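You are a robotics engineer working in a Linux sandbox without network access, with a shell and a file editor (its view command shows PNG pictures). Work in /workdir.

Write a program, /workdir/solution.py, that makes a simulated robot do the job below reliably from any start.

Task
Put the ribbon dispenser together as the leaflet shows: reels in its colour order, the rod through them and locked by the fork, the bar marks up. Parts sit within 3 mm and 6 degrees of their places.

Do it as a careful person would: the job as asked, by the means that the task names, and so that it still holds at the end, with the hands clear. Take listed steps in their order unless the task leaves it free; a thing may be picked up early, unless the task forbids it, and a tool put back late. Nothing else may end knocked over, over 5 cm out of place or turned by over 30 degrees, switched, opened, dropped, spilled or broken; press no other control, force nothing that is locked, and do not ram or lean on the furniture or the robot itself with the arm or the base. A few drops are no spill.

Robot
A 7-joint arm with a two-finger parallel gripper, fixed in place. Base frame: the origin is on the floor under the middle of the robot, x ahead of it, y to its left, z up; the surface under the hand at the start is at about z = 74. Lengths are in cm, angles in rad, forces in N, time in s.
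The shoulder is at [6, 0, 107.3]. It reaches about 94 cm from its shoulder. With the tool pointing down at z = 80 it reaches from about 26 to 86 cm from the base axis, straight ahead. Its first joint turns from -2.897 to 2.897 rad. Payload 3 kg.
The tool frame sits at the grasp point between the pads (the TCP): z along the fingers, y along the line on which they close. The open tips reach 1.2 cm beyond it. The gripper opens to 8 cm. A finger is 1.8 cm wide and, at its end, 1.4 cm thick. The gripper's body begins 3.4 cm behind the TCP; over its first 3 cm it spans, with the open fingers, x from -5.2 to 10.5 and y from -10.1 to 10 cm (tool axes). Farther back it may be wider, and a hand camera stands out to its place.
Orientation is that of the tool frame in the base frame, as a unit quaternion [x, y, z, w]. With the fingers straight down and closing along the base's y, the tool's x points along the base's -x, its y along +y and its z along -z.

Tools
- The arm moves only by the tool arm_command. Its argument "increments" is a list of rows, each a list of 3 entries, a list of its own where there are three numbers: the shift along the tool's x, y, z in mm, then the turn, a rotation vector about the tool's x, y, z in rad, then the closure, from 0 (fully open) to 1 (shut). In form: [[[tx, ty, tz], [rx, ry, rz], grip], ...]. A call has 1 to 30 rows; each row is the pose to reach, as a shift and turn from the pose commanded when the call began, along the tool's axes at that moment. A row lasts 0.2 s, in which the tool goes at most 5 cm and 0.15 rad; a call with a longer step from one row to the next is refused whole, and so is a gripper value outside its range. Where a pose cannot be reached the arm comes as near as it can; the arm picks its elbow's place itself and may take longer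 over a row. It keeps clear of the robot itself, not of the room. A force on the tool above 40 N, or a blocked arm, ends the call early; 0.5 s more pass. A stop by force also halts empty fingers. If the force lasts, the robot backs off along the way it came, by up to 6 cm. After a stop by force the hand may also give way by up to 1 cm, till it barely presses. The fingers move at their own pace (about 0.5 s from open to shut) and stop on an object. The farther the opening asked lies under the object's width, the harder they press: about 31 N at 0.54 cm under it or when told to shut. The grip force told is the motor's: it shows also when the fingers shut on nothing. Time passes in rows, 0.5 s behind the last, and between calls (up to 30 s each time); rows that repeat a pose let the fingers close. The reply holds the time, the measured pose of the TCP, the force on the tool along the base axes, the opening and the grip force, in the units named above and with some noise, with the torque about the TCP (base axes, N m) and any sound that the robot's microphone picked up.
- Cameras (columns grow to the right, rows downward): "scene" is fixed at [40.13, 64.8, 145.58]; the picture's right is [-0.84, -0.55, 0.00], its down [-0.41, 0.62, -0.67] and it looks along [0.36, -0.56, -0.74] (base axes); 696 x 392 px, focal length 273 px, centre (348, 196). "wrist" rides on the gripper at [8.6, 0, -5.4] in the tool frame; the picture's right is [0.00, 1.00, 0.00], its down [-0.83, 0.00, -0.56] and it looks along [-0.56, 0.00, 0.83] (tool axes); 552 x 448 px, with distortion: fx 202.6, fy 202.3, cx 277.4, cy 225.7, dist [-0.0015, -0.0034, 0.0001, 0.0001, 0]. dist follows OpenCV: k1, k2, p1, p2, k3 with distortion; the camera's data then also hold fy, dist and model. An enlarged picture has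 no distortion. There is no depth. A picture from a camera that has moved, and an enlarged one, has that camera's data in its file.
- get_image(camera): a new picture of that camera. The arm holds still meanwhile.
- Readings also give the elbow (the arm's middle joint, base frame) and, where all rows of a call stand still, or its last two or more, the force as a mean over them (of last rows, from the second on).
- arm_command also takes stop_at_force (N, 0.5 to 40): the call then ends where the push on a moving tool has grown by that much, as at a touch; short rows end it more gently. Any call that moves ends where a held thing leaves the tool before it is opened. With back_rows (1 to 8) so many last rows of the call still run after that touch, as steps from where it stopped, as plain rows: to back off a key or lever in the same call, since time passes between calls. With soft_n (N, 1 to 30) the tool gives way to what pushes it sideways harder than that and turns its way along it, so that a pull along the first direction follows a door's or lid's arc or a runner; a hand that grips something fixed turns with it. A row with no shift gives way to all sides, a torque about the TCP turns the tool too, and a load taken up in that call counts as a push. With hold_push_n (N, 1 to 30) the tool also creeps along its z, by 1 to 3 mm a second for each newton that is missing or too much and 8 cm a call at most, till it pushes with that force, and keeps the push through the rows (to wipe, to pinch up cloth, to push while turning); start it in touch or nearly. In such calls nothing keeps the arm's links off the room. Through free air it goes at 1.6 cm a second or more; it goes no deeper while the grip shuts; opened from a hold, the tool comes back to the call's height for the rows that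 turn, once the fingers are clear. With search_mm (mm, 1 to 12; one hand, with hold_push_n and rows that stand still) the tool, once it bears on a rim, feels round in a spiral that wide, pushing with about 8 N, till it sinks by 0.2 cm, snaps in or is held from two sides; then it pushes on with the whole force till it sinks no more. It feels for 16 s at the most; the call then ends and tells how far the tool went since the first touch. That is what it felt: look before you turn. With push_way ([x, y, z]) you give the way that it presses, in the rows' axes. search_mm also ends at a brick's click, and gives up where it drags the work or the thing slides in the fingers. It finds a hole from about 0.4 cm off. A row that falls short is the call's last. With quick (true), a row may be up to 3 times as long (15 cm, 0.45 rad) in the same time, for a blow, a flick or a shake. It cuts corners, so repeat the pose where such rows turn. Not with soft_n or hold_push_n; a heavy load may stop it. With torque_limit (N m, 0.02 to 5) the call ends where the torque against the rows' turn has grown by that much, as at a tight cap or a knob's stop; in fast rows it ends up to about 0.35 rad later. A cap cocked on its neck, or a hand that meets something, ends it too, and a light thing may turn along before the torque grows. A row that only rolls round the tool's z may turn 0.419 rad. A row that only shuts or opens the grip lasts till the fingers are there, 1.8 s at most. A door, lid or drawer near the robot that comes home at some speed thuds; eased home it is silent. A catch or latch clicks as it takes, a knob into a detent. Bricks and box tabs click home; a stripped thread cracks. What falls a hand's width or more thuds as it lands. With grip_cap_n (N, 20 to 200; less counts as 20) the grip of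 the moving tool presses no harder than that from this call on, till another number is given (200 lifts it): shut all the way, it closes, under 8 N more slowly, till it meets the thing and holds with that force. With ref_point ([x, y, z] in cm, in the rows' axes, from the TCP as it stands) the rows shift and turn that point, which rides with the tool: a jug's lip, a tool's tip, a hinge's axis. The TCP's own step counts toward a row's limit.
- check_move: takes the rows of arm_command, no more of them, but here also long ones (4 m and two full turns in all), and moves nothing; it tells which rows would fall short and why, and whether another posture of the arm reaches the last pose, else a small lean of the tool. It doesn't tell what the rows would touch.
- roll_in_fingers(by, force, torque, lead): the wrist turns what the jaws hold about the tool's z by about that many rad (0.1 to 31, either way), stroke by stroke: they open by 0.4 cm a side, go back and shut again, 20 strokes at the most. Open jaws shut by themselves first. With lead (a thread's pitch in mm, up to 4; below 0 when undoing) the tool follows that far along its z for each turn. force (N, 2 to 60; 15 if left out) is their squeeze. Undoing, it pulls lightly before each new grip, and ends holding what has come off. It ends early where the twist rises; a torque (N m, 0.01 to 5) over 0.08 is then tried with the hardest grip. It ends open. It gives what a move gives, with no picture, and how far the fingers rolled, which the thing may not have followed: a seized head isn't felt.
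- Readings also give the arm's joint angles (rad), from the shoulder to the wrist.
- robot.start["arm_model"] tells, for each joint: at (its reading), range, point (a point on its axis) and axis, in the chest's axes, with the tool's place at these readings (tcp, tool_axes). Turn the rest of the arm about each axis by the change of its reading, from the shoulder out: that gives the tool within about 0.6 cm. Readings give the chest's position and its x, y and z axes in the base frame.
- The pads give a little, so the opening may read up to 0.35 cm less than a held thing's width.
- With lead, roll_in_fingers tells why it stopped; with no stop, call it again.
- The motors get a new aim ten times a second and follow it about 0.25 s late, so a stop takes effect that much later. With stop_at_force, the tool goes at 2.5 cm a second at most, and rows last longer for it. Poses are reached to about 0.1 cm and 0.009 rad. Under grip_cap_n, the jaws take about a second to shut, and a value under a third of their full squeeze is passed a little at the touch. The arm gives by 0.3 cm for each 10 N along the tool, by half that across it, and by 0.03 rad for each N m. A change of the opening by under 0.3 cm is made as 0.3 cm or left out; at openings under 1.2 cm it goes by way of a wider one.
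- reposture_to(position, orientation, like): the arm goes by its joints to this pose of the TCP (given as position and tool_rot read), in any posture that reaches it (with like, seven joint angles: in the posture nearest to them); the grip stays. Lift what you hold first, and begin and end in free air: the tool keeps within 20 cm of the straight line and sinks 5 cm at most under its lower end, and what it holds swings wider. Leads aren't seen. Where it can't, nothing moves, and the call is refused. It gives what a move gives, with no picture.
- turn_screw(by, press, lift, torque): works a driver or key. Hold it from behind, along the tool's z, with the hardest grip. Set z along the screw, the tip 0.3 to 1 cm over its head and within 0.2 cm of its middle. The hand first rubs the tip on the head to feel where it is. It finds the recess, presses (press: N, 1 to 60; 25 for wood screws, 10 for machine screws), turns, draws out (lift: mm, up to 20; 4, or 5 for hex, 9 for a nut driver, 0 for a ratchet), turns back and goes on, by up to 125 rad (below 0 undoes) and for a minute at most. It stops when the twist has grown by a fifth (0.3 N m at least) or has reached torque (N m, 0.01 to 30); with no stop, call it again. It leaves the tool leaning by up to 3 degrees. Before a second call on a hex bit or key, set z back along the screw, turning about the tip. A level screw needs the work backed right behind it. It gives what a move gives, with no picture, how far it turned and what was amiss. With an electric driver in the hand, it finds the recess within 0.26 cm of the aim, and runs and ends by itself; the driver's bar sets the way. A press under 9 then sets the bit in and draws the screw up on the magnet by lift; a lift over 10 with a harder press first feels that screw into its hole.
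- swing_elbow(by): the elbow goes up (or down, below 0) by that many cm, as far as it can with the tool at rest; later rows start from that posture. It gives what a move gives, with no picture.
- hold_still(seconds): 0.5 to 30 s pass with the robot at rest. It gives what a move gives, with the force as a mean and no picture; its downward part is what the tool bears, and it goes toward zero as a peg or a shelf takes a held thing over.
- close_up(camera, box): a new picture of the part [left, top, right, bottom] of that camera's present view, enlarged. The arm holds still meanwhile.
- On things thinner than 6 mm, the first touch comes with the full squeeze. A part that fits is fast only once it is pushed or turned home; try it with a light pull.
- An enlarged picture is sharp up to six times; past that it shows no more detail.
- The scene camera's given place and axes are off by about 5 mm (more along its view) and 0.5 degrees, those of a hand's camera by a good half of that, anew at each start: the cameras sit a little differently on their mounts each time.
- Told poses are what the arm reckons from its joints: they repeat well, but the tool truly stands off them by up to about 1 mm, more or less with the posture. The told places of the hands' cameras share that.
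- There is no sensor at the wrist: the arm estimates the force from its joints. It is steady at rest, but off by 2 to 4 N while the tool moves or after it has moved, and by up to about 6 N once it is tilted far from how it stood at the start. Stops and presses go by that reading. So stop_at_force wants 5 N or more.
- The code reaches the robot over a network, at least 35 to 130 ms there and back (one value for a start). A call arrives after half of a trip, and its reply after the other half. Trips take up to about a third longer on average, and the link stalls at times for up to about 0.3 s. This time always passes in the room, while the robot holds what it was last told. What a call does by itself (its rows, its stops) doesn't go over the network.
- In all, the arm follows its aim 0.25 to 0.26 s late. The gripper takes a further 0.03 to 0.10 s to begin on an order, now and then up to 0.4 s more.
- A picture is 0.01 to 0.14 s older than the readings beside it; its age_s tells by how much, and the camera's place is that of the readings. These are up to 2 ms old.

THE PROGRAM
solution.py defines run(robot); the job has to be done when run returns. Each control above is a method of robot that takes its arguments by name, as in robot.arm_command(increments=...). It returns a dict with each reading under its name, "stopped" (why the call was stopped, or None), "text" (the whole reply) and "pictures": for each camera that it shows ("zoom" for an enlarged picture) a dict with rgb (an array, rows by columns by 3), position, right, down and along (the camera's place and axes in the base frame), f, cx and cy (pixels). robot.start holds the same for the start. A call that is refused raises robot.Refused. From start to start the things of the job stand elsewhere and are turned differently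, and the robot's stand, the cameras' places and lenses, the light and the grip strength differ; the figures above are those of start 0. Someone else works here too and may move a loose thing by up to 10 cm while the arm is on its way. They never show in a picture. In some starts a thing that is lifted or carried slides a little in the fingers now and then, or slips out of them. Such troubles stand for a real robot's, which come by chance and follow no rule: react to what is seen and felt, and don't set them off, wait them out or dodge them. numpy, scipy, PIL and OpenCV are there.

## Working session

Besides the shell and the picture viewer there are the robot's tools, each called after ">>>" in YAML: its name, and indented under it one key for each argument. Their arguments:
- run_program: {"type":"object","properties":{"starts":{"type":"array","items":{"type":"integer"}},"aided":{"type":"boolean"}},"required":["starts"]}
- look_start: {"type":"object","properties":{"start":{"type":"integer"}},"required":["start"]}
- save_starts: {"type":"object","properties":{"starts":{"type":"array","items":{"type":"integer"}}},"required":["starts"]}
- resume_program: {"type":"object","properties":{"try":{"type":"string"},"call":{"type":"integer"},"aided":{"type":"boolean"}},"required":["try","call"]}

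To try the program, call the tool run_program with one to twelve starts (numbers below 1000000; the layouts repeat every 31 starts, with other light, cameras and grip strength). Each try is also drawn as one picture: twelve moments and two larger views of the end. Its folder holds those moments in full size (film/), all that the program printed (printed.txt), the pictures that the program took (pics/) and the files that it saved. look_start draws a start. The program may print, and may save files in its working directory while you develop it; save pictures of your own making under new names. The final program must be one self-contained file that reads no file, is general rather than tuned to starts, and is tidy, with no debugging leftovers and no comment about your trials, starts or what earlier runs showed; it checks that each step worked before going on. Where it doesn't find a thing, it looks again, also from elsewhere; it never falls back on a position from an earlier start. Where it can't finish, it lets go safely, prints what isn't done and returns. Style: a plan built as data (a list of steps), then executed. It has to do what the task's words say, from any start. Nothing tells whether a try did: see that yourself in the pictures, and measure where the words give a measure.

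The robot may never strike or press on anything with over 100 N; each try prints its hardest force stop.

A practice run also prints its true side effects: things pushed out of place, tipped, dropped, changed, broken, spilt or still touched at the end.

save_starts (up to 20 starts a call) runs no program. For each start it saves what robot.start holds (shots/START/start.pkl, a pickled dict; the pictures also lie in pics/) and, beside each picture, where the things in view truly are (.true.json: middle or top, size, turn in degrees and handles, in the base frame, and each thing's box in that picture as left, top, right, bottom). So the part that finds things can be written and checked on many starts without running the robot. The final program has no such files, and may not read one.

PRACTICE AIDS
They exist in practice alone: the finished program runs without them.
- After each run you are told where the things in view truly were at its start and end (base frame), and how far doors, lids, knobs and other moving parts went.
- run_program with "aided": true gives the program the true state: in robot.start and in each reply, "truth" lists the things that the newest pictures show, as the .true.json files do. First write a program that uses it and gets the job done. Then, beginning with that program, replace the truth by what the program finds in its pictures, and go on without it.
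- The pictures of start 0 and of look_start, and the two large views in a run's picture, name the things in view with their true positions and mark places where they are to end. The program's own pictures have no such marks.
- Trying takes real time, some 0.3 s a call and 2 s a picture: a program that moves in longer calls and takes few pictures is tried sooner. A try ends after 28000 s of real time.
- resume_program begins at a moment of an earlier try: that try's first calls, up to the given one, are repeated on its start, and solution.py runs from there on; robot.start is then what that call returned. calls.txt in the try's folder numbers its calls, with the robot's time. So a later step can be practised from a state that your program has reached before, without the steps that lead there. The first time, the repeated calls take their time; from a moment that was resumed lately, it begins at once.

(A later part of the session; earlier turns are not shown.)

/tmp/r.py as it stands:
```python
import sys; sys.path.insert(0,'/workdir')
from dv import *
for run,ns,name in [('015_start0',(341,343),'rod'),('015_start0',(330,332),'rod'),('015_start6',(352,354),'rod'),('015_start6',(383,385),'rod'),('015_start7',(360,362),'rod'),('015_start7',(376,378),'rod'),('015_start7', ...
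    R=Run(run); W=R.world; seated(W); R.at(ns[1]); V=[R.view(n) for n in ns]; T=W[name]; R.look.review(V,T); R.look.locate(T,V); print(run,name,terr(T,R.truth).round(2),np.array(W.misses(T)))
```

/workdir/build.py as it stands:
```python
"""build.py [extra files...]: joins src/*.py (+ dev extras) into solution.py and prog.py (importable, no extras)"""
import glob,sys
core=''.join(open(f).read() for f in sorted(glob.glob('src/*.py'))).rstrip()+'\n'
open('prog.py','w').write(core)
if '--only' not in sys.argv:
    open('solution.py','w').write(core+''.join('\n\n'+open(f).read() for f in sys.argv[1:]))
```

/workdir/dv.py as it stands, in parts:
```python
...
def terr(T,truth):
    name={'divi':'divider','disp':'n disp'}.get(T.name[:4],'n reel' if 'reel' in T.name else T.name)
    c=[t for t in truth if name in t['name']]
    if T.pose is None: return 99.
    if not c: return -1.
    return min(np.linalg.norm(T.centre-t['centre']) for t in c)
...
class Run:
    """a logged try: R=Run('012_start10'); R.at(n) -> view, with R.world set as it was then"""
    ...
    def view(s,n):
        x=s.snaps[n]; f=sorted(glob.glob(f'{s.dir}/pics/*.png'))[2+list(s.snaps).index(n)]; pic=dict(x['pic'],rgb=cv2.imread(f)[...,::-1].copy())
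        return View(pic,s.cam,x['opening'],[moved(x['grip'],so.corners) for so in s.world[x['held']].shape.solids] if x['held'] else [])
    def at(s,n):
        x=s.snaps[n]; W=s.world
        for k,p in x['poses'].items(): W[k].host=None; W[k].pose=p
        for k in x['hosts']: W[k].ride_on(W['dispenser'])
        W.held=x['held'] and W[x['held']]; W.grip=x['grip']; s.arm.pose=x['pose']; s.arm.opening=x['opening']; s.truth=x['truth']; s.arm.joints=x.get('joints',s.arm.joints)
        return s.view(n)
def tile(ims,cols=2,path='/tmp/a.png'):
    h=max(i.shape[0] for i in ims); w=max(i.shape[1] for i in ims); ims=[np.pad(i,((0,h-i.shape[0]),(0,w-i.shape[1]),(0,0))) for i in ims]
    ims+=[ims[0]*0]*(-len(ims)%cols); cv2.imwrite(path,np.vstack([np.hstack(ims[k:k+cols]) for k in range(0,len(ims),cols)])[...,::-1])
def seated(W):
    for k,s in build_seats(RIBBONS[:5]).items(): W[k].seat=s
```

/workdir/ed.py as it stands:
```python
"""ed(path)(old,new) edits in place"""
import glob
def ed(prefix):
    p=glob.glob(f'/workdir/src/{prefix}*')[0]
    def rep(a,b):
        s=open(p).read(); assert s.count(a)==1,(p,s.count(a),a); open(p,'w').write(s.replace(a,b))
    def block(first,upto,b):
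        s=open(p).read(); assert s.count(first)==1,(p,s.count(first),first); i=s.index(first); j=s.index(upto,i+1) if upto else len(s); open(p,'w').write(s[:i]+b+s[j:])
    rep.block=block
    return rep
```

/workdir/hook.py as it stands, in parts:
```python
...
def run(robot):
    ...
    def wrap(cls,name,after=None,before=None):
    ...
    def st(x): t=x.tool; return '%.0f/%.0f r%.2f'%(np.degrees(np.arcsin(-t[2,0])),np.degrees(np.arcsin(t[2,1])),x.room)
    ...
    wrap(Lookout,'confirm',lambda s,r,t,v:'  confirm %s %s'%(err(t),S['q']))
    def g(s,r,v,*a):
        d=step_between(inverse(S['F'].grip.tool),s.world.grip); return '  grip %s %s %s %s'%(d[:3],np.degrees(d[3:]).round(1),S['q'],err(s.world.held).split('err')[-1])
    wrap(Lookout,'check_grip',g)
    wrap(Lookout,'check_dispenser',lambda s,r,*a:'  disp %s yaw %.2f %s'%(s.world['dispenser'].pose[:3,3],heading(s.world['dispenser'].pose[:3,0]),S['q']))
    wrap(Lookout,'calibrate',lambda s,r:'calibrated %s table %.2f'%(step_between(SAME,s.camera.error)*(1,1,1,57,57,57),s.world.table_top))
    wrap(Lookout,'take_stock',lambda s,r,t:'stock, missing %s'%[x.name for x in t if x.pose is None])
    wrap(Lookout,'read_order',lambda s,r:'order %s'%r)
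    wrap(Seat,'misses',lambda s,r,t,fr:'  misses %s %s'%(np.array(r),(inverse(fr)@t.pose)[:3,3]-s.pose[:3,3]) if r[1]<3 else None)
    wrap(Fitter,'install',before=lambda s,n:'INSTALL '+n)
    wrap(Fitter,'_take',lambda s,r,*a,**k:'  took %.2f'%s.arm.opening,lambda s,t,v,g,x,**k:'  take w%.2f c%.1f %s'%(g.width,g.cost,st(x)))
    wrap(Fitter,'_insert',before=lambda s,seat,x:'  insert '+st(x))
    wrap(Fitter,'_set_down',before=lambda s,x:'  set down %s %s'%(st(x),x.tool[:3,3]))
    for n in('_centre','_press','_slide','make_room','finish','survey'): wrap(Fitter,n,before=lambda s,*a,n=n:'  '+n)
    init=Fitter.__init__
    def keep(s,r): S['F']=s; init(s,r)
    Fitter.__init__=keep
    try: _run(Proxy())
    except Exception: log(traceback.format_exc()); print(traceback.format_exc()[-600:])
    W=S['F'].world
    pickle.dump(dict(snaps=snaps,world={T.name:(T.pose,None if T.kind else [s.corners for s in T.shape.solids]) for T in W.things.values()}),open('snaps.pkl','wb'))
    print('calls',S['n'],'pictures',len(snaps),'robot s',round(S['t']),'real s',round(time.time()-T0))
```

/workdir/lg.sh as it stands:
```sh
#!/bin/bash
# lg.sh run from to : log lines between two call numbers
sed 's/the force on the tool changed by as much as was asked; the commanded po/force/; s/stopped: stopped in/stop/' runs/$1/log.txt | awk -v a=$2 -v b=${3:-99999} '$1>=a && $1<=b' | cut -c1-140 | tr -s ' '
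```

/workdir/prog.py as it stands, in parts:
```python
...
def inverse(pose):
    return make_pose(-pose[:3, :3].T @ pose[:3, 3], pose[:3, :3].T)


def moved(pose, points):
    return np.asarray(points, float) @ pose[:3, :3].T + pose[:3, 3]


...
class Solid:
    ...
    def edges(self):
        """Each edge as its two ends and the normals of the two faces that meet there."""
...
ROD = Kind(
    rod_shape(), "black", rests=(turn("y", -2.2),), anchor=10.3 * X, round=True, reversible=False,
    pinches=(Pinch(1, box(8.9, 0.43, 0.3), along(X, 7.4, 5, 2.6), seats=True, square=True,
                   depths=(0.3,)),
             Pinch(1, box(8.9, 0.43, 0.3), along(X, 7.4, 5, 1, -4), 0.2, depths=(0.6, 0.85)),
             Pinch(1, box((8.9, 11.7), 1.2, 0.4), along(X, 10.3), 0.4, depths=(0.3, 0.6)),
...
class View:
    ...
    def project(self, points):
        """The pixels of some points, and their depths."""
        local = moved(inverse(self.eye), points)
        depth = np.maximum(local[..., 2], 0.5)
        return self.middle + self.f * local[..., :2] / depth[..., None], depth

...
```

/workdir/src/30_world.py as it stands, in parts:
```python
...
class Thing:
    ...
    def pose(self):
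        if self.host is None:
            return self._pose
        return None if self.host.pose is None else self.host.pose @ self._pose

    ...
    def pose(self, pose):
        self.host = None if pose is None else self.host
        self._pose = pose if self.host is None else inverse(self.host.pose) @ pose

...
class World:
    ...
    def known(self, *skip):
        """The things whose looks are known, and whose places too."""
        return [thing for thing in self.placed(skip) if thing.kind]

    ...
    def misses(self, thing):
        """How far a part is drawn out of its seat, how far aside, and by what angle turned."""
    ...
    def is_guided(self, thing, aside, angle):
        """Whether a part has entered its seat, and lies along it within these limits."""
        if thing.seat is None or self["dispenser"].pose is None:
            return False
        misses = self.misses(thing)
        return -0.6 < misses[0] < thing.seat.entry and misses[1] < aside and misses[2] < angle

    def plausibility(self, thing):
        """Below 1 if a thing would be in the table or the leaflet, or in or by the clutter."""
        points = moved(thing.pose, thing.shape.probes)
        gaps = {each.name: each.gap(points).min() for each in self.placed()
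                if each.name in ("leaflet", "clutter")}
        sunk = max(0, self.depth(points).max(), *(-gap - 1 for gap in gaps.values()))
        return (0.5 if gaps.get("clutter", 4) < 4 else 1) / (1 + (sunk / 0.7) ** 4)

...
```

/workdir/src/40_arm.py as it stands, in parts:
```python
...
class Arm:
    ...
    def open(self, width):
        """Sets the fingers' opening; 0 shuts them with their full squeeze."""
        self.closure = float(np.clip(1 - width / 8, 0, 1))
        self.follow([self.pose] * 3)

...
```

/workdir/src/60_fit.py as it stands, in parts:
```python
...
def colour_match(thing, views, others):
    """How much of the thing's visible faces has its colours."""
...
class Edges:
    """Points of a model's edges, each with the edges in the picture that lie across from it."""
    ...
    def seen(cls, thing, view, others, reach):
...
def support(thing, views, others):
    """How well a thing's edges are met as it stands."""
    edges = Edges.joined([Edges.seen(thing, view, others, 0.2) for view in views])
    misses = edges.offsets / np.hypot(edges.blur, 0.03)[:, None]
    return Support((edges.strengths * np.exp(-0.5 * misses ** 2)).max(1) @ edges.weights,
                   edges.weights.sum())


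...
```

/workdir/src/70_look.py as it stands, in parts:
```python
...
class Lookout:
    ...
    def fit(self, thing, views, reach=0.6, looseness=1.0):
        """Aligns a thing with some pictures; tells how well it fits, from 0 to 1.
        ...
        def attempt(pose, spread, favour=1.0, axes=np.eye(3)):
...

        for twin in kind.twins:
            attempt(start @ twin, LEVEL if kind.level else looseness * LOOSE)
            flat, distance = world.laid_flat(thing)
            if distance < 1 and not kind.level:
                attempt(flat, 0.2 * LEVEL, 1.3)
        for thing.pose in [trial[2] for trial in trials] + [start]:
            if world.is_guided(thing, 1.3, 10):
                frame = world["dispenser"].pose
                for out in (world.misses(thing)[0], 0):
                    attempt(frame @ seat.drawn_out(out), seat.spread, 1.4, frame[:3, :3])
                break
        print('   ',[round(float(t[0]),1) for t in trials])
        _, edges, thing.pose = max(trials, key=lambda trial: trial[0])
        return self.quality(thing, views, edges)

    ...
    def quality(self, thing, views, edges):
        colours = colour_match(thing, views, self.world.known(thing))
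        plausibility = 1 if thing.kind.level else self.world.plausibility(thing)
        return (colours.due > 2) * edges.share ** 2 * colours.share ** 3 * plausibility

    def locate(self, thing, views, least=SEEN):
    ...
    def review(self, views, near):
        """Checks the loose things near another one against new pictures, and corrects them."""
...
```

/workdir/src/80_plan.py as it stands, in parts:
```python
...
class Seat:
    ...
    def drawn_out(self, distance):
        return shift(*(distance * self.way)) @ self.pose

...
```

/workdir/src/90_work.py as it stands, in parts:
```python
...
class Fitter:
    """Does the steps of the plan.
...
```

View /tmp/a.png

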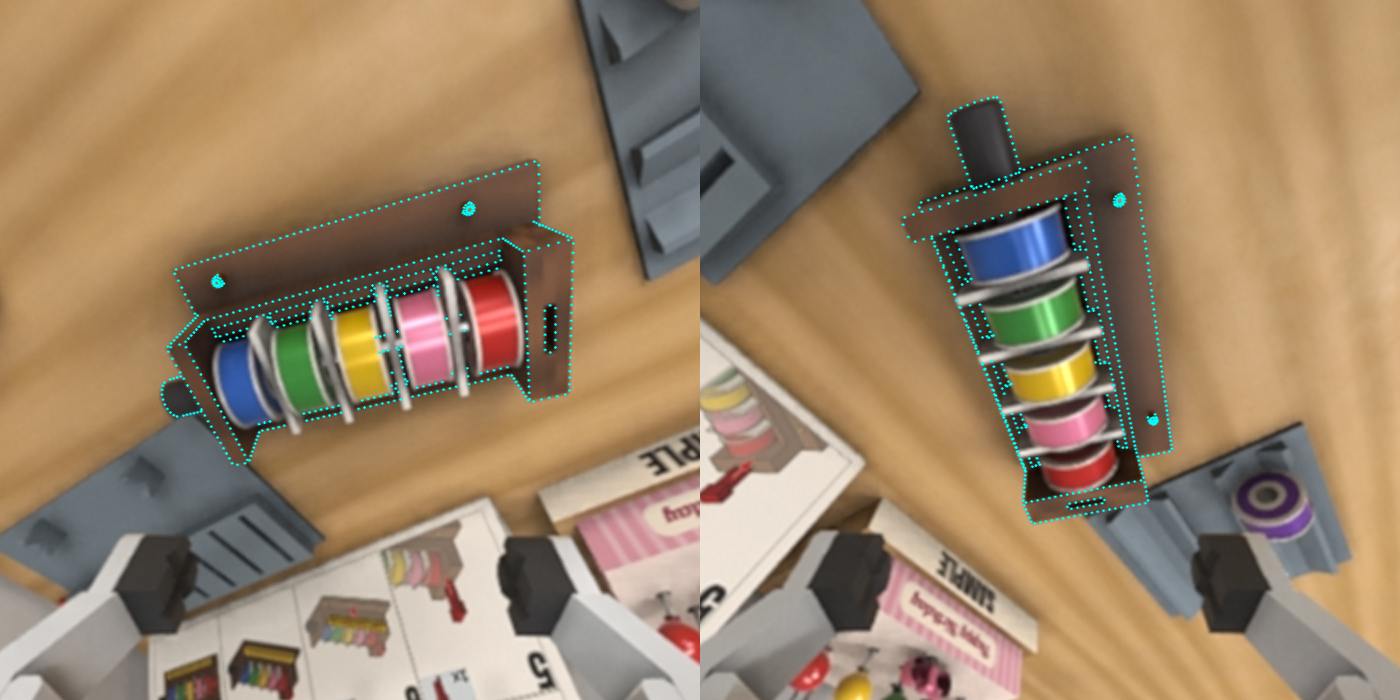

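```bash
cd /workdir && python3 - <<'E'
from ed import ed
r=ed('70')
r("        print('   ',[round(float(t[0]),1) for t in trials])\n","")
r("""                frame = world["dispenser"].pose
                for out in (world.misses(thing)[0], 0):
                    attempt(frame @ seat.drawn_out(out), seat.spread, 1.4, frame[:3, :3])
""","""                frame, favour = world["dispenser"].pose, 2.5 if kind is ROD else 1.4
                for out in (world.misses(thing)[0], 0):
                    attempt(frame @ seat.drawn_out(out), seat.spread, favour, frame[:3, :3])
""")
s=open('hook.py').read()
s=s.replace("""    wrap(Seat,'misses',lambda s,r,t,fr:'  misses %s %s'%(np.array(r),(inverse(fr)@t.pose)[:3,3]-s.pose[:3,3]) if r[1]<3 else None)
    wrap(Fitter,'install',before=lambda s,n:'INSTALL '+n)
""","""    def mis(s,t):
        r=s.world.misses(t); return '  misses %s %s'%(np.array(r),(inverse(s.world['dispenser'].pose)@t.pose)[:3,3]-t.seat.pose[:3,3]) if r[1]<3 else None
    wrap(Fitter,'_inspect',lambda s,r,t:mis(s,t))
    wrap(Fitter,'install',before=lambda s,t:'INSTALL '+t.name)
    wrap(Arm,'feel_round',lambda s,r,w:'  felt round %s %s'%(s.reply['position'],s.reply['text'][:200].replace('\\n',' ')),lambda s,w:'  feel round %s'%s.reply['position'])
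""")
s=s.replace("wrap(Fitter,'_insert',before=lambda s,seat,x:'  insert '+st(x))","wrap(Fitter,'_insert',before=lambda s,x:'  insert '+st(x))")
s=s.replace("    init=Fitter.__init__\n","    if 'extra' in globals(): extra(S,log,wrap)\n    init=Fitter.__init__\n")
open('hook.py','w').write(s)
E
python3 build.py --only; python3 /tmp/r.py; cat src/80_plan.py
```

```text
# --------------------------------------------------------------------------------- planning

HOVER = 4.5   # how far over a thing the hand stops to look


@dataclass
class Seat:
    """Where a part belongs in the dispenser's frame, and how it gets there."""
    pose: np.ndarray           # never turned
    way: np.ndarray            # the direction from which it comes
    entry: float               # so far out it first meets its guides
    play: float                # how far they let it stray
    wiggle: np.ndarray         # the tool's shift and turn from one try at going in to the next
    releases: tuple = (0.0,)   # so far out it may be let go, to be pressed home afterwards

    def drawn_out(self, distance):
        return shift(*(distance * self.way)) @ self.pose

    @property
    def spread(self):
        return np.r_[np.maximum(self.way, self.play), np.full(3, self.play / 10)]


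@dataclass
class Stance:
    """How the hand stands at a thing, to take it or to let it go."""
    path: list               # the tool's poses on its way there
    opening: float
    out: np.ndarray          # the direction in which the open hand comes and goes
    room: float
    joints: np.ndarray = None   # a posture for the first pose

    @property
    def tool(self):
        return self.path[-1]


class Site:
    """A place where a thing lies or is to lie, and the ways in which the hand can be there.

    Each option is a path of the thing's poses. They are checked only as far as needed."""

    def __init__(self, arm, thing, options, grips, margins, costs=0.0):
        self.arm, self.thing, self.options, self.grips = arm, thing, options, grips
        self.margins, self.stances = margins, {}
        ends = np.array([option[-1] for option in options])
        self.tools = ends[:, None] @ np.array([grip.tool for grip in grips])
        heights = self.tools[:, :, 2]
        lowest = (heights[..., :3] @ hand_shape(0.5).corners.T).min(2) + heights[..., 3]
        leans = np.degrees(np.arccos(np.clip(-heights[..., 2], -1, 1)))
        self.costs = (leans / 60) ** 2 + np.abs(heights[..., 1]) + np.reshape(costs, (-1, 1))
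        self.costs[(leans > 92) | (lowest < arm.world.table_top + 0.1)] = np.inf
        for tool in thing.not_by:
            self.costs[self._near(tool, 1, 15)] += 0.6
        self.least = self.costs.min(0)

    def best(self, index):
        return self.stances.get((self.costs[:, index].argmin(), index))

    def has_room(self, index):
        """Whether the best option for a grip is known to have room; if not, that is looked into."""
        if self.best(index):
            return True
        option = self.costs[:, index].argmin()
        stance = self.stances[option, index] = self._stance(self.options[option], self.grips[index])
        self.costs[option, index] += 0.25 - min(stance.room, 0.5) if stance else np.inf
        self.least[index] = self.costs[:, index].min()
        return False

    def is_reached(self, index):
        stance = self.best(index)
        if stance.joints is None:
            stance.joints = self.arm.posture(*stance.path, skip=(self.thing,))
        if stance.joints is None:
            self.costs[self._near(stance.tool, 1, 2)] = np.inf
            self.least = self.costs.min(0)
        return stance.joints is not None

    def _near(self, tool, distance, angle):
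        limits = np.r_[np.full(3, np.radians(angle)), distance]
        return np.all(np.abs(self.tools - tool) < limits, axis=(2, 3))

    def _stance(self, option, grip):
        world, thing = self.arm.world, self.thing
        path = [pose @ grip.tool for pose in option]
        tool, closed = path[-1], hand_shape(round(grip.width + 0.3, 1))
        out = unit(Z - tool[2, 1] * tool[:3, 1])
        if not world.held and closed.gap(moved(inverse(grip.tool), thing.shape.probes)).min() < 0:
            return None
        lying = Thing(thing.name, thing.shape, option[-1])
        stances = []
        for margin in self.margins:
            opening, room = min(grip.width + margin, 8), 3.0
            for height in (0, 1, 2.2, HOVER):
                if room > 0.08:
                    pose = shift(*(height * out)) @ tool
                    room = min(room, world.fine_gap(pose, opening, thing, lying))
            stances.append(Stance(path, opening, out, room))
            if room > 0.3 or world.hand_gap(tool, grip.width, (thing,)) < 0:
                break
        stance = max(stances, key=lambda each: each.room)
        if len(path) == 1:
            stance.path = [shift(*(HOVER * out)) @ tool, tool]
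        if stance.room > 0.08 and all(world.hand_gap(pose, grip.width, (thing,)) > 0.08
                                      for pose in along_path(path)):
            return stance
        return None


class Planner:
    """Chooses how to grip a thing, and where to set it down if it has to be gripped anew."""
    TAKING, LEAVING = (1.8, 1.0, 0.6), (0.9, 0.5)   # how much wider than a thing the hand opens

    def __init__(self, world, arm):
        self.world, self.arm, self.random = world, arm, np.random.default_rng(0)

    def to_seat(self, thing):
        """A grip with the stances for taking a thing and for seating it, or None."""
        grips = [grip for grip in thing.kind.grips if grip.seats]
        return self._choose(grips, self._source(thing, grips), self._seat_site(thing, grips))

    def can_seat(self, thing):
        grips = [grip for grip in thing.kind.grips if grip.seats]
        move = self._choose(grips, self._seat_site(thing, grips))
        return move is not None and move[1].tool[2, 2] < -0.99

    def to_table(self, thing):
        """A grip with the stances for taking a thing and for setting it down more handily."""
        grips = thing.kind.grips
        source = self._source(thing, grips)
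        for rest in thing.kind.rests:
            move = self._choose(grips, source, self._rest_site(thing, rest, grips))
            if move:
                return move
        return None

    def on_to_seat(self, thing, grip):
        """The stance for seating a thing that is held already, or None."""
        move = self._choose([grip], self._seat_site(thing, [grip]))
        return move and move[1]

    def on_to_table(self, thing, grip):
        """The stance for setting down a thing that is held already; at worst just as it hangs."""
        hanging = turn("y", 180) @ inverse(grip.tool)
        corners = np.vstack([thing.shape.corners, moved(grip.tool, hand_shape(0.5).corners)])
        for rest in (*thing.kind.rests, raised(hanging, 0.3 - moved(hanging, corners)[:, 2].min())):
            if move := self._choose([grip], self._rest_site(thing, rest, [grip])):
                return move[1]
        raise Trouble(f"there is no way to set the {thing.name} down")

    def to_slide(self, thing):
        """The shut hand's path for sliding a thing out of a cramped place, and a posture for it."""
        world, centre = self.world, thing.centre
        points, skip = moved(thing.pose, thing.shape.probes), (thing, world["table"])

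        def room(slide, height):
            return world.gap(points + slide + height * Z, skip=skip)

        def crampedness(slide):
            return (0.04 * np.linalg.norm(slide) - min(room(slide, 0.75), 2.5)
                    - 0.15 * min(world["walls"].gap(points + slide).min(), 12))

        slides = [moved(turn("z", yaw), length * X)
                  for yaw in range(0, 360, 10) for length in (2, 4, 7, 11, 16)]
        least = min(room(0, 0.35), 0.1) - 0.1
        slides = [slide for slide in sorted(slides, key=crampedness)
                  if world.on_table(centre + slide, 2) and np.linalg.norm((centre + slide)[:2]) < 86
                  and all(room(part * slide, 0.35) > least for part in np.linspace(0, 1, 12))]
        for spot in sorted(points[::len(points) // 8], key=lambda p: np.linalg.norm(p - centre)):
            spot = 0.75 * spot + 0.25 * centre
            spot[2] = points[np.linalg.norm((points - spot)[:, :2], axis=1) < 1, 2].max()
            tools = [tool_down(spot, yaw, tilt) @ shift(-0.9 * np.sign(tilt), 0, -1.2)
                     for tilt in sorted(range(-50, 36, 5), key=abs) for yaw in range(0, 360, 15)]
            tools = [tool for tool in tools if self._is_clear([tool, raised(tool, HOVER)], thing)]
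            move = self._first_clear(([raised(tool, HOVER), tool, shift(*slide) @ tool]
                                      for slide in slides[:12] for tool in tools), thing)
            if move:
                return move
        raise Trouble(f"there is no way to get at the {thing.name}")

    def to_press(self, thing):
        """The shut hand's path for pressing a part home, and a posture for it."""
        frame, seat, paths = self.world["dispenser"].pose, thing.seat, []
        out = self.world.misses(thing)[0] + 0.6
        end = moved(seat.pose, (thing.shape.corners @ seat.way).max() * seat.way)
        for yaw in (0, 180, 90, 270):
            fingertip = moved(tool_down((0, 0, 0), yaw), rectangle(0.9, 1.6, 1.2))
            home = frame @ tool_down(end - (fingertip @ seat.way).min() * seat.way, yaw)
            start = shift(*(out * frame[:3, :3] @ seat.way)) @ home
            paths.append([raised(start, HOVER), start, home])
        move = self._first_clear(paths, thing)
        if move is None:
            raise Trouble(f"there is no way to press the {thing.name} home")
        return move

    def _is_clear(self, path, thing, opening=0):
        return all(self.world.hand_gap(pose, opening, (thing,)) > 0.15 for pose in along_path(path))

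    def _first_clear(self, paths, thing, opening=0):
        for path in paths:
            joints = self.arm.posture(*path) if self._is_clear(path, thing, opening) else None
            if joints is not None:
                return path, joints
        return None

    def has_room(self, parts):
        """Whether every part can be brought to its seat where the dispenser stands."""
        dispenser = self.world["dispenser"]
        with self.world.supposing():
            for part in parts:
                part.pose = dispenser.pose @ part.seat.pose
                part.ride_on(dispenser)
            for part in reversed(parts):
                if not self.can_seat(part):
                    return False
                part.pose = None
        return True

    def to_swivel(self, parts):
        """The hand's path for turning the empty dispenser by an end wall till there is room."""
        world, dispenser = self.world, self.world["dispenser"]
        start = dispenser.pose
        least = min(world.thing_gap(dispenser, start, (world["table"],)), 1.0) - 0.2
        choices = itertools.product((THIN_WALL, THICK_WALL), range(-90, 91, 10), (0, -5, 5, -10, 10),
                                    (True, False))
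        for wall, angle, pull, first in sorted(choices, key=lambda c: abs(c[1]) + 3 * abs(c[2])):
            pivot = (-np.mean(wall), -1.1, 0)
            poses = [start @ shift(pull * first) @ about(pivot, turn("z", part * angle))
                     for part in np.linspace(0, 1, abs(angle) // 5 + 1)]
            poses = [start, *poses, poses[-1] @ shift(pull * (not first))]
            if not all(world.thing_gap(dispenser, pose, (world["table"],)) > least
                       and world.on_table(moved(pose, dispenser.shape.corners), 2).all()
                       for pose in along_path(poses)):
                continue
            with world.supposing():
                if not all(self._has_room_at(poses[-1] @ about(pivot, turn("z", more)), parts)
                           for more in (0, -6, 6)):
                    continue
            holds = [tool_down((np.mean(wall), 0, WALL_TOP - 0.7), yaw) for yaw in (90, -90)]
            paths = [[pose @ hold for pose in (raised(start, HOVER), *poses)] for hold in holds]
            move = self._first_clear(paths, dispenser, 4)
            if move:
                return move
        raise Trouble("there is no room to put the rod in")

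    def _has_room_at(self, pose, parts):
        self.world["dispenser"].pose = pose
        return self.has_room(parts)

    def _source(self, thing, grips):
        options = [[pose] for pose in thing.kind.alike(thing.pose)]
        return Site(self.arm, thing, options, grips, self.TAKING)

    def _seat_site(self, thing, grips):
        """The paths lead from above the seat, where it is seen, to its entry and into it."""
        world, frame, seat = self.world, self.world["dispenser"].pose, thing.seat
        outside = frame @ seat.drawn_out(seat.entry + 0.8)
        lowest = moved(outside, thing.shape.corners)[:, 2].min()
        height = outside[2, 3] + max(world.table_top + WALL_TOP + 2.5 - lowest, 0)
        paths = [[*(raised(pose, height - pose[2, 3]) for pose in (inside, outside)), outside, inside]
                 for inside in (frame @ seat.drawn_out(release) for release in seat.releases)]
        filled = [each for each in world.known() if each.host or each.kind is DISPENSER]
        blocked = any(world.thing_gap(thing, pose, filled) < 0.3 for pose in along_path(paths[0]))
        turns = [inverse(outside) @ pose for pose in thing.kind.alike(outside)]
        options = [[pose @ each for pose in path] for path in paths for each in turns]
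        costs = np.repeat(0.1 * np.array(seat.releases), len(turns))
        return Site(self.arm, thing, options, grips, self.LEAVING, np.inf if blocked else costs)

    def _rest_site(self, thing, rest, grips):
        spot = shift(*self.free_spot(thing))
        turns = (SAME, turn("z", 180)) if thing.kind.reversible else (SAME,)
        if thing.kind.round:
            turns = [each @ turn("x", spin) for each in turns for spin in (0, 180)]
        poses = [spot @ turn("z", yaw) @ rest for yaw in range(0, 360, 30)]
        rooms = np.array([self.world.thing_gap(thing, pose, (self.world["table"],)) for pose in poses])
        costs = np.where(rooms > 0.5, 0.3 * (3 - rooms), np.inf) + 0.05 * self.random.random(12)
        options = [[pose @ each] for pose in poses for each in turns]
        return Site(self.arm, thing, options, grips, self.LEAVING, np.repeat(costs, len(turns)))

    def free_spot(self, thing):
        """A place on the table with room all round, in easy reach and near the thing."""
        world = self.world
        spots = np.array([moved(turn("z", bearing), (reach, 0, world.table_top))
                          for bearing in range(-180, 180, 3) for reach in range(44, 70, 2)])
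        size = thing.shape.radius
        spots = spots[world.on_table(spots, size + 6)]
        room = np.min([other.gap(spots + 0.3 * Z) for other in world.placed((thing, world["table"]))], axis=0)
        near = self.arm.pose[:3, 3] if thing is world.held else thing.centre
        costs = (10 * (size + 9 - room).clip(0) + np.abs(np.linalg.norm(spots[:, :2], axis=1) - 54)
                 + 0.2 * np.linalg.norm(spots - near, axis=1))
        return spots[costs.argmin()]

    @staticmethod
    def _choose(grips, *sites):
        costs = np.array([grip.cost for grip in grips])
        for _ in range(6000):
            totals = costs + sum(site.least for site in sites)
            index = totals.argmin()
            if totals[index] == np.inf:
                break
            if all(site.has_room(index) for site in sites) \
                    and all(site.is_reached(index) for site in sites):
                return (grips[index], *(site.best(index) for site in sites))
        return None


def build_seats(order):
    """Each part's seat, in the leaflet's order of steps."""
    lengthwise, crosswise, pitch = np.eye(6)[[0, 1, 4]]
    seats = {name: Seat(shift(x, 0, PLATE_TOP + 2), Z, 1.8, 0.05, 0.1 * (lengthwise + crosswise))
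             for name, x in zip(DIVIDERS, DIVIDER_PLACES)}
    seats |= {f"{colour} reel": Seat(shift(x, 0, AXIS_HEIGHT), Z, 4.4, 0.3, 0.15 * lengthwise)
              for colour, x in zip(order, REEL_PLACES)}
    seats["rod"] = Seat(shift(0.45, 0, AXIS_HEIGHT), X, 20.5, 0.002, 0.03 * pitch, (3, 5.4, 7.8))
    seats["fork"] = Seat(shift(np.mean(FORK_SLOT), 0, WALL_TOP - 0.8), Z, 3.4, 0.02,
                         0.15 * lengthwise, (0, 0.9, 1.8))
    seats["bar"] = Seat(shift(0, PEG_Y, PLATE_TOP + 0.7), Z, 1.05, 0.03, 0.15 * lengthwise, (0.95,))
    return seats

Traceback (most recent call last):
  File "/tmp/r.py", line 4, in <module>
    R=Run(run); W=R.world; seated(W); R.at(ns[1]); V=[R.view(n) for n in ns]; T=W[name]; R.look.review(V,T); R.look.locate(T,V); print(run,name,terr(T,R.truth).round(2),np.array(W.misses(T)))
                                                                                                                                                ^^^^^^^^^^^^^^^^^^^^^
AttributeError: 'float' object has no attribute 'round'
```

```bash
cd /workdir && cat > /tmp/r2.py <<'E'
import sys; sys.path.insert(0,'/workdir')
from dv import *
R=Run('015_start0'); W=R.world; seated(W); R.at(343); V=[R.view(n) for n in (341,343)]; T=W['rod']; R.look.review(V,T)
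q=R.look.fit(T,V,0.8,0.3); e=support(T,V,W.known(T)); c=colour_match(T,V,W.known(T)); print(q,e,c,np.array(W.misses(T)),terr(T,R.truth))
ims=[]
for v in V:
    im=cv2.resize(v.rgb,None,fx=5,fy=5,interpolation=cv2.INTER_CUBIC); e=Edges.seen(T,v,W.known(T),.2); uv=(v.project(e.points)[0]+.5)*5-.5
    for u in uv: cv2.circle(im,(int(u[0]),int(u[1])),2,(0,255,255),-1)
    c=(v.project(moved(T.pose,(4,0,0)))[0]*5).astype(int); x,y=max(0,c[0]-350),max(0,c[1]-350); ims.append(im[y:y+700,x:x+700])
tile(ims)
E
python3 /tmp/r2.py; sed -n 200,312p src/60_fit.py; grep -n "def rod_shape" -A14 src/20_shapes.py
```

```text
0.10647092541355646 Support(met=np.float64(7.44606605188956), due=np.float64(14.543485484578254)) Support(met=np.float64(12.195245067965741), due=np.float64(12.601606321542658)) [0.021 0.    0.002] 0.12540272026198934
        across = along[:, ::-1] * (-1, 1)
        slant = -np.sum(across * (pixels - view.middle), 1, keepdims=True) / view.f
        ways = np.c_[across, slant] @ view.eye[:3, :3].T
        scale = view.f / depths * np.linalg.norm(ways, axis=1)
        sideways = np.linalg.norm(np.cross(tangents, unit(points - view.eye[:3, 3])), axis=1)
        places, strengths = cls._crossings(view, pixels, along, across, reach * scale + 2)
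        return cls(points, unit(ways), places / scale[:, None], strengths,
                   np.hypot(0.7 / scale, 0.015), lengths[keep] * sideways * (0.25 + 0.75 * crisp),
                   (1 - crisp) * np.sign(np.sum(ways * outward, 1)))

    @staticmethod
    def _crossings(view, pixels, along, across, reach):
        """The five strongest steps in colour along a short line through each pixel."""
        if len(pixels) == 0:
            return np.zeros((0, 5)), np.zeros((0, 5))
        widest = min(int(reach.max()) + 5, 70)
        places = np.arange(-widest, widest + 1.0)
        lines = pixels[:, None] + places[:, None] * across[:, None]
        profile = sum(cv2.remap(view.tones, np.float32(lines + side * along[:, None]), None,
                                cv2.INTER_LINEAR, borderMode=cv2.BORDER_REPLICATE)
                      for side in (-3, -1.5, 0, 1.5, 3)) / 5
        slope = np.linalg.norm(profile[:, 2:] - profile[:, :-2], axis=2)
        left, middle, right = slope[:, :-2], slope[:, 1:-1], slope[:, 2:]
        places = places[2:-2] + 0.5 * (left - right) / np.minimum(left - 2 * middle + right, -1e-6)
        peaks = (middle > left) & (middle >= right) & (np.abs(places) < reach[:, None])
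        peaks &= view.at(view.open_pixels, lines[:, 2:-2], False)
        strengths = peaks * middle ** 2 / (middle ** 2 + 0.035 ** 2)
        best = np.argsort(-strengths, axis=1)[:, :5]
        return np.take_along_axis(places * peaks, best, 1), np.take_along_axis(strengths, best, 1)

    @classmethod
    def joined(cls, parts):
        return cls(*(np.concatenate(column) for column in zip(*(vars(p).values() for p in parts))))

    def slopes(self, pivot):
        """How the points' offsets change with a shift of the thing, and a turn about a pivot."""
        return np.c_[self.ways, np.cross(self.points - pivot, self.ways)]

    def settle(self, slopes, steps, prior, expected, widths):
        """Improves some trial steps side by side; gives the best, and how its edges are met."""
        for width in widths:
            blur = np.hypot(self.blur, width)
            misses = self.offsets - (steps @ slopes.T)[..., None]
            pulls = self.strengths * np.exp(-0.5 * (misses / blur[:, None]) ** 2)
            met = pulls.sum(2)
            aims = np.sum(pulls * self.offsets, 2) / np.maximum(met, 1e-9)
            trust = met / (met + 0.15) * self.weights / blur ** 2
            normal = (trust[..., None] * slopes).transpose(0, 2, 1) @ slopes + prior
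            steps = np.linalg.solve(normal, ((trust * aims) @ slopes + prior @ expected)[..., None])
            steps = steps[..., 0]
        worth = pulls.max(2) @ self.weights
        strain = np.sum((steps - expected) @ prior * (steps - expected), 1)
        best = np.argmax(worth - 0.5 * strain)
        return steps[best], Support(worth[best], self.weights.sum())


def align(thing, views, others, spread, reach=0.5, axes=np.eye(3)):
    """Moves a thing's model onto its edges in the pictures; tells how they are met.

    Its pose is taken to be off by about spread, a shift and a turn along these axes."""
    frame, spread = block_diag(axes, axes, 1), np.r_[spread, 0.05]
    prior = frame @ np.diag(spread ** -2.0) @ frame.T
    start = thing.pose @ shift(*thing.shape.centre)
    scatter = np.minimum(spread, np.repeat([1, 1 / thing.shape.radius, 0], (3, 3, 1)) * reach / 2)
    steps = np.r_[np.zeros((1, 7)), np.random.default_rng(0).normal(size=(40, 7)) * scatter @ frame.T]
    for far, widths in [(1, (0.3, 0.2, 0.12, 0.08, 0.05, 0)), (1 / 2, (0.06, 0.03, 0, 0)),
                        (1 / 3, (0, 0, 0))]:
        edges = Edges.joined([Edges.seen(thing, view, others, far * reach) for view in views])
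        expected = np.r_[step_between(thing.pose @ shift(*thing.shape.centre), start), 0]
        step, met = edges.settle(np.c_[edges.slopes(thing.centre), edges.swells], steps, prior,
                                 expected, np.multiply(widths, reach))
        thing.pose, steps = nudged(thing.pose, step[:6], thing.centre), np.zeros((1, 7))
    return met


def support(thing, views, others):
    """How well a thing's edges are met as it stands."""
    edges = Edges.joined([Edges.seen(thing, view, others, 0.2) for view in views])
    misses = edges.offsets / np.hypot(edges.blur, 0.03)[:, None]
    return Support((edges.strengths * np.exp(-0.5 * misses ** 2)).max(1) @ edges.weights,
                   edges.weights.sum())


def calibrate(camera, thing, views):
    """Finds how the camera sits on its mount, from pictures of a level thing from all sides.

    The thing is fitted to each picture alone, and then to all at once with the camera free."""
    start, centre, apparent = thing.pose, shift(*thing.shape.centre), []
    for view in views:
        for reach in (2.4, 1.2, 0.6):
            align(thing, [view], [], (1, 1, 0.5, 0.006, 0.006, 0.03), reach)
        apparent.append(step_between(start @ centre, thing.pose @ centre))
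        thing.pose = start
    prior = np.diag(np.r_[3, 3, 0.02, 1e-4, 1e-4, 0.3, 0.1, 0.1, 0.1, 0.002, 0.002, 0.002] ** -2.0)
    for reach in (None, 0.5, 0.3, 0.15, 0.1):
        parts = [Edges.seen(thing, view, [], reach or 0.1) for view in views]
        edges = Edges.joined(parts)
        own = [-part.slopes(view.eye[:3, 3]) @ np.kron(np.eye(2), view.eye[:3, :3])
               for part, view in zip(parts, views)]
        slopes = np.c_[edges.slopes(thing.centre), np.vstack(own)]
        expected = np.r_[step_between(thing.pose, start), -step_between(SAME, camera.error)]
        if reach:
            step, _ = edges.settle(slopes, np.zeros((1, 12)), prior, expected,
                                   reach * np.array([0.3, 0.2, 0.15, 0.1, 0.05, 0, 0]))
        else:
            shown = np.concatenate([part.slopes(thing.centre) @ step
                                    for part, step in zip(parts, apparent)])
            step = np.linalg.solve(slopes.T @ slopes + prior / 100, slopes.T @ shown)
        thing.pose = nudged(thing.pose, step[:6], thing.centre)
        camera.error = camera.error @ nudged(SAME, step[6:])
    return min(support(thing, [view], []).share for view in views)


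201:def rod_shape():
202-    profiles = [[(-11.65, 0.1), (-10.7, 0.43), (-10.4, 0.43), (-10.2, 0.22)],
203-                [(-10.2, 0.22), (-9.4, 0.22)], [(-9.4, 0.43), (8.87, 0.43)]]
204-    shaft = [lathe(0, profile, "pale", sides=16, crisp=False) for profile in profiles]
205-    return Shape(shaft + [lathe(0, [(8.87, 1.19), (11.68, 1.19)], "black")], grain=0.25)
206-
207-
208-def fork_shape():
209-    prong = np.array([(1.2, -1.04), (1.2, -2.3), (1.0, -2.6), (0.55, -2.6), (0.3, -2.2),
210-                      (0.3, -1.04)])
211-    solids = [box(0.63, 1.18, (0.8, 2.6), "red"), box(0.2, 1.2, (-1.04, 0.8), "red")]
212-    return Shape(solids + [prism(0, 0.2, prong * (side, 1), "red") for side in (-1, 1)], grain=0.1)
213-
214-
215-def bar_shape():
```

View /tmp/a.png

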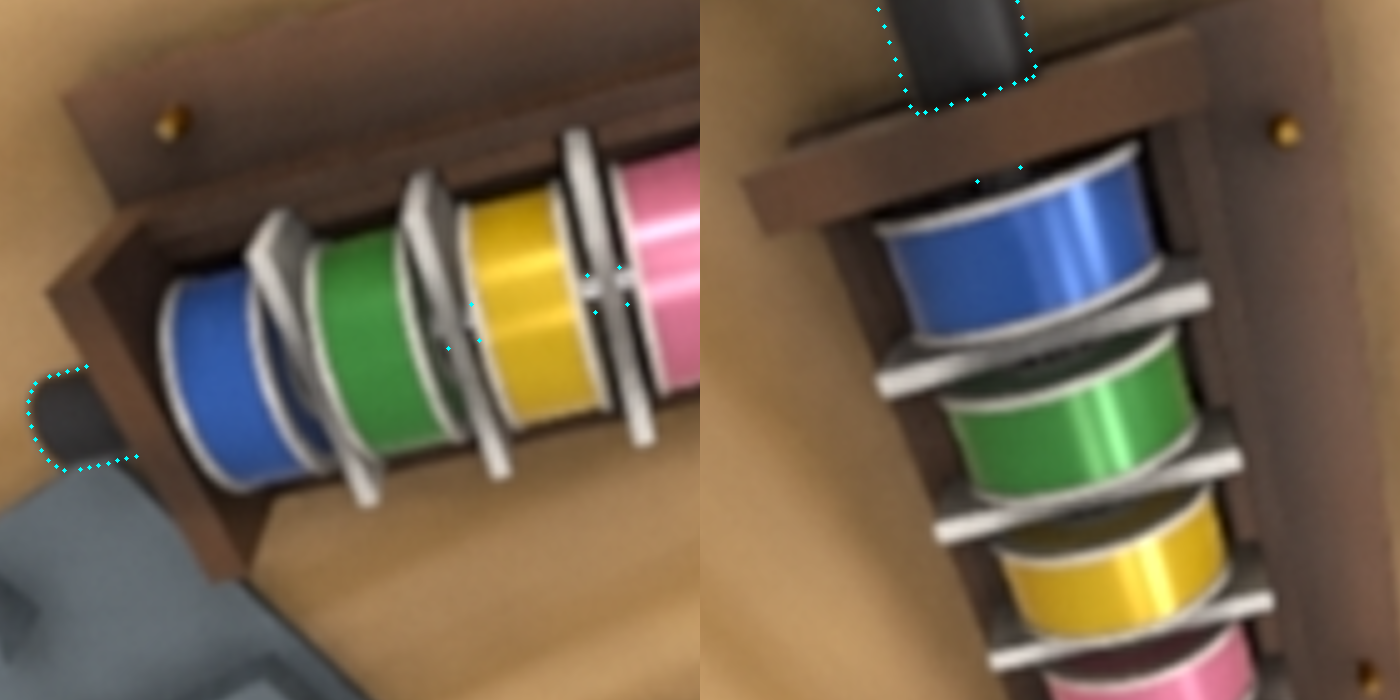

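```bash
cd /workdir && cat > /tmp/r2.py <<'E'
import sys; sys.path.insert(0,'/workdir')
from dv import *
ims=[]
for run,n in [('015_start0',346),('015_start0',322),('015_start0',313),('015_start7',378),('015_start7',376),('015_start6',385)]:
    R=Run(run); W=R.world; seated(W); v=R.at(n); T=W['rod']
    if n in(346,378,376,385): T.pose=W['dispenser'].pose@T.seat.pose
    k=moved(T.pose,(10.3,0,0)); px,d=v.project(k); s=70/(v.f/d)
    im=cv2.resize(v.rgb,None,fx=s,fy=s,interpolation=cv2.INTER_CUBIC); e=Edges.seen(T,v,W.known(T),.2); uv=(v.project(e.points)[0]+.5)*s-.5
    for u in uv: cv2.circle(im,(int(u[0]),int(u[1])),1,(0,255,255),-1)
    c=(px*s).astype(int); x,y=max(0,c[0]-200),max(0,c[1]-200); ims.append(im[y:y+400,x:x+400])
tile(ims,3)
print([t for t in R.truth if 'rod' in t['name']])
E
python3 /tmp/r2.py
```

```text
[{'name': 'reel rod', 'centre': [58.2, -5.1, 78.0], 'size': [23.4, 2.4, 2.4], 'yaw': 154.0, 'tilt': 135, 'foot_top_z': [76.3, 79.7]}]
```

View /tmp/a.png

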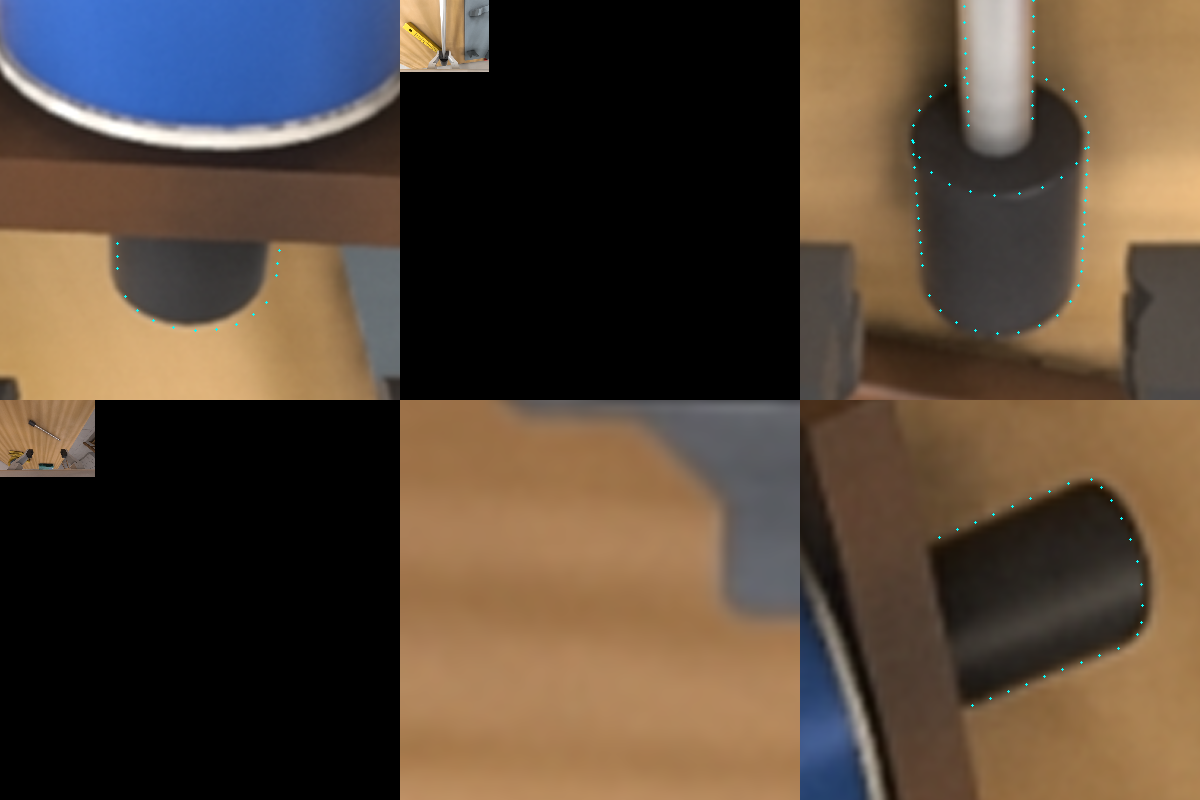

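```bash
cd /workdir && python3 - <<'E'
from ed import ed
r=ed('70')
r("""        colours = colour_match(thing, views, self.world.known(thing))
        plausibility = 1 if thing.kind.level else self.world.plausibility(thing)
        return (colours.due > 2) * edges.share ** 2 * colours.share ** 3 * plausibility
""","""        colours = colour_match(thing, views, self.world.known(thing))
        fit = (colours.due > 2) * edges.share ** 2 * colours.share ** 3
        return fit * self.world.plausibility(thing)
""")
r=ed('30')
r("""        points = moved(thing.pose, thing.shape.probes)
        gaps = {""","""        if thing.kind.level or self.is_guided(thing, 0.5, 5):
            return 1.0
        points = moved(thing.pose, thing.shape.probes)
        gaps = {""")
r=ed('80')
r("X, 20.5, 0.002, 0.03","X, 20.5, 0.015, 0.03")
E
python3 build.py --only; sed -i 's/terr(T,R.truth).round(2)/round(terr(T,R.truth),2)/' /tmp/r.py; python3 /tmp/r.py; ./lg.sh 015_start3 315 345
```

```text
015_start0 rod 0.13 [-0.011  0.015  0.102]
015_start0 rod 0.12 [2.75  0.008 0.051]
015_start6 rod 0.12 [-0.007  0.007  0.04 ]
015_start6 rod 0.1 [0.141 0.009 0.055]
015_start7 rod 0.13 [-53.875  14.609  23.087]
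015_start7 rod 0.13 [-57.958  11.784  31.332]
015_start7 fork 0.03 [0.023 0.034 0.034]
015_start7 fork 0.02 [0.008 0.048 0.044]
015_start0 blue reel 0.16 [0.149 0.091 1.152]
 316 540 took 2.89
 316 540 set down -0/-2 r0.17 [36.91 9.86 77. ]
 320 548 stop row 13: force [36.88, 9.92, 76.93] [2.2, 3.1, 0.2]
 322 551 INSTALL rod
 327 557 find rod [42.02 18.81 74.85] err[ 0.02 0.11 -0.05] q0.48(e0.70)/1 [325, 327]
 327 557 take w0.86 c0.0 2/-0 r0.13
 330 564 confirm [42.08 18.76 74.9 ] err[0.08 0.06 0. ] q0.45(e0.76)
 334 572 took 0.72
 334 572 insert 0/-15 r0.32
 334 572 !! _insert there is no clear way to a pose
 334 572 INSTALL rod
 334 572 insert 0/-15 r0.32
 334 572 !! _insert there is no clear way to a pose
 334 572 INSTALL rod
 334 572 set down 2/0 r0.10 [39.53 14.39 75.3 ]
 336 578 stop row 13: force [39.51, 14.43, 75.3] [2.8, 1.0, -0.4]
 338 581 INSTALL rod
 343 592 find rod [42.03 18.79 74.87] err[ 0.03 0.09 -0.03] q0.48(e0.71)/1 [341, 343]
 343 592 take w0.86 c0.0 2/0 r0.14
```

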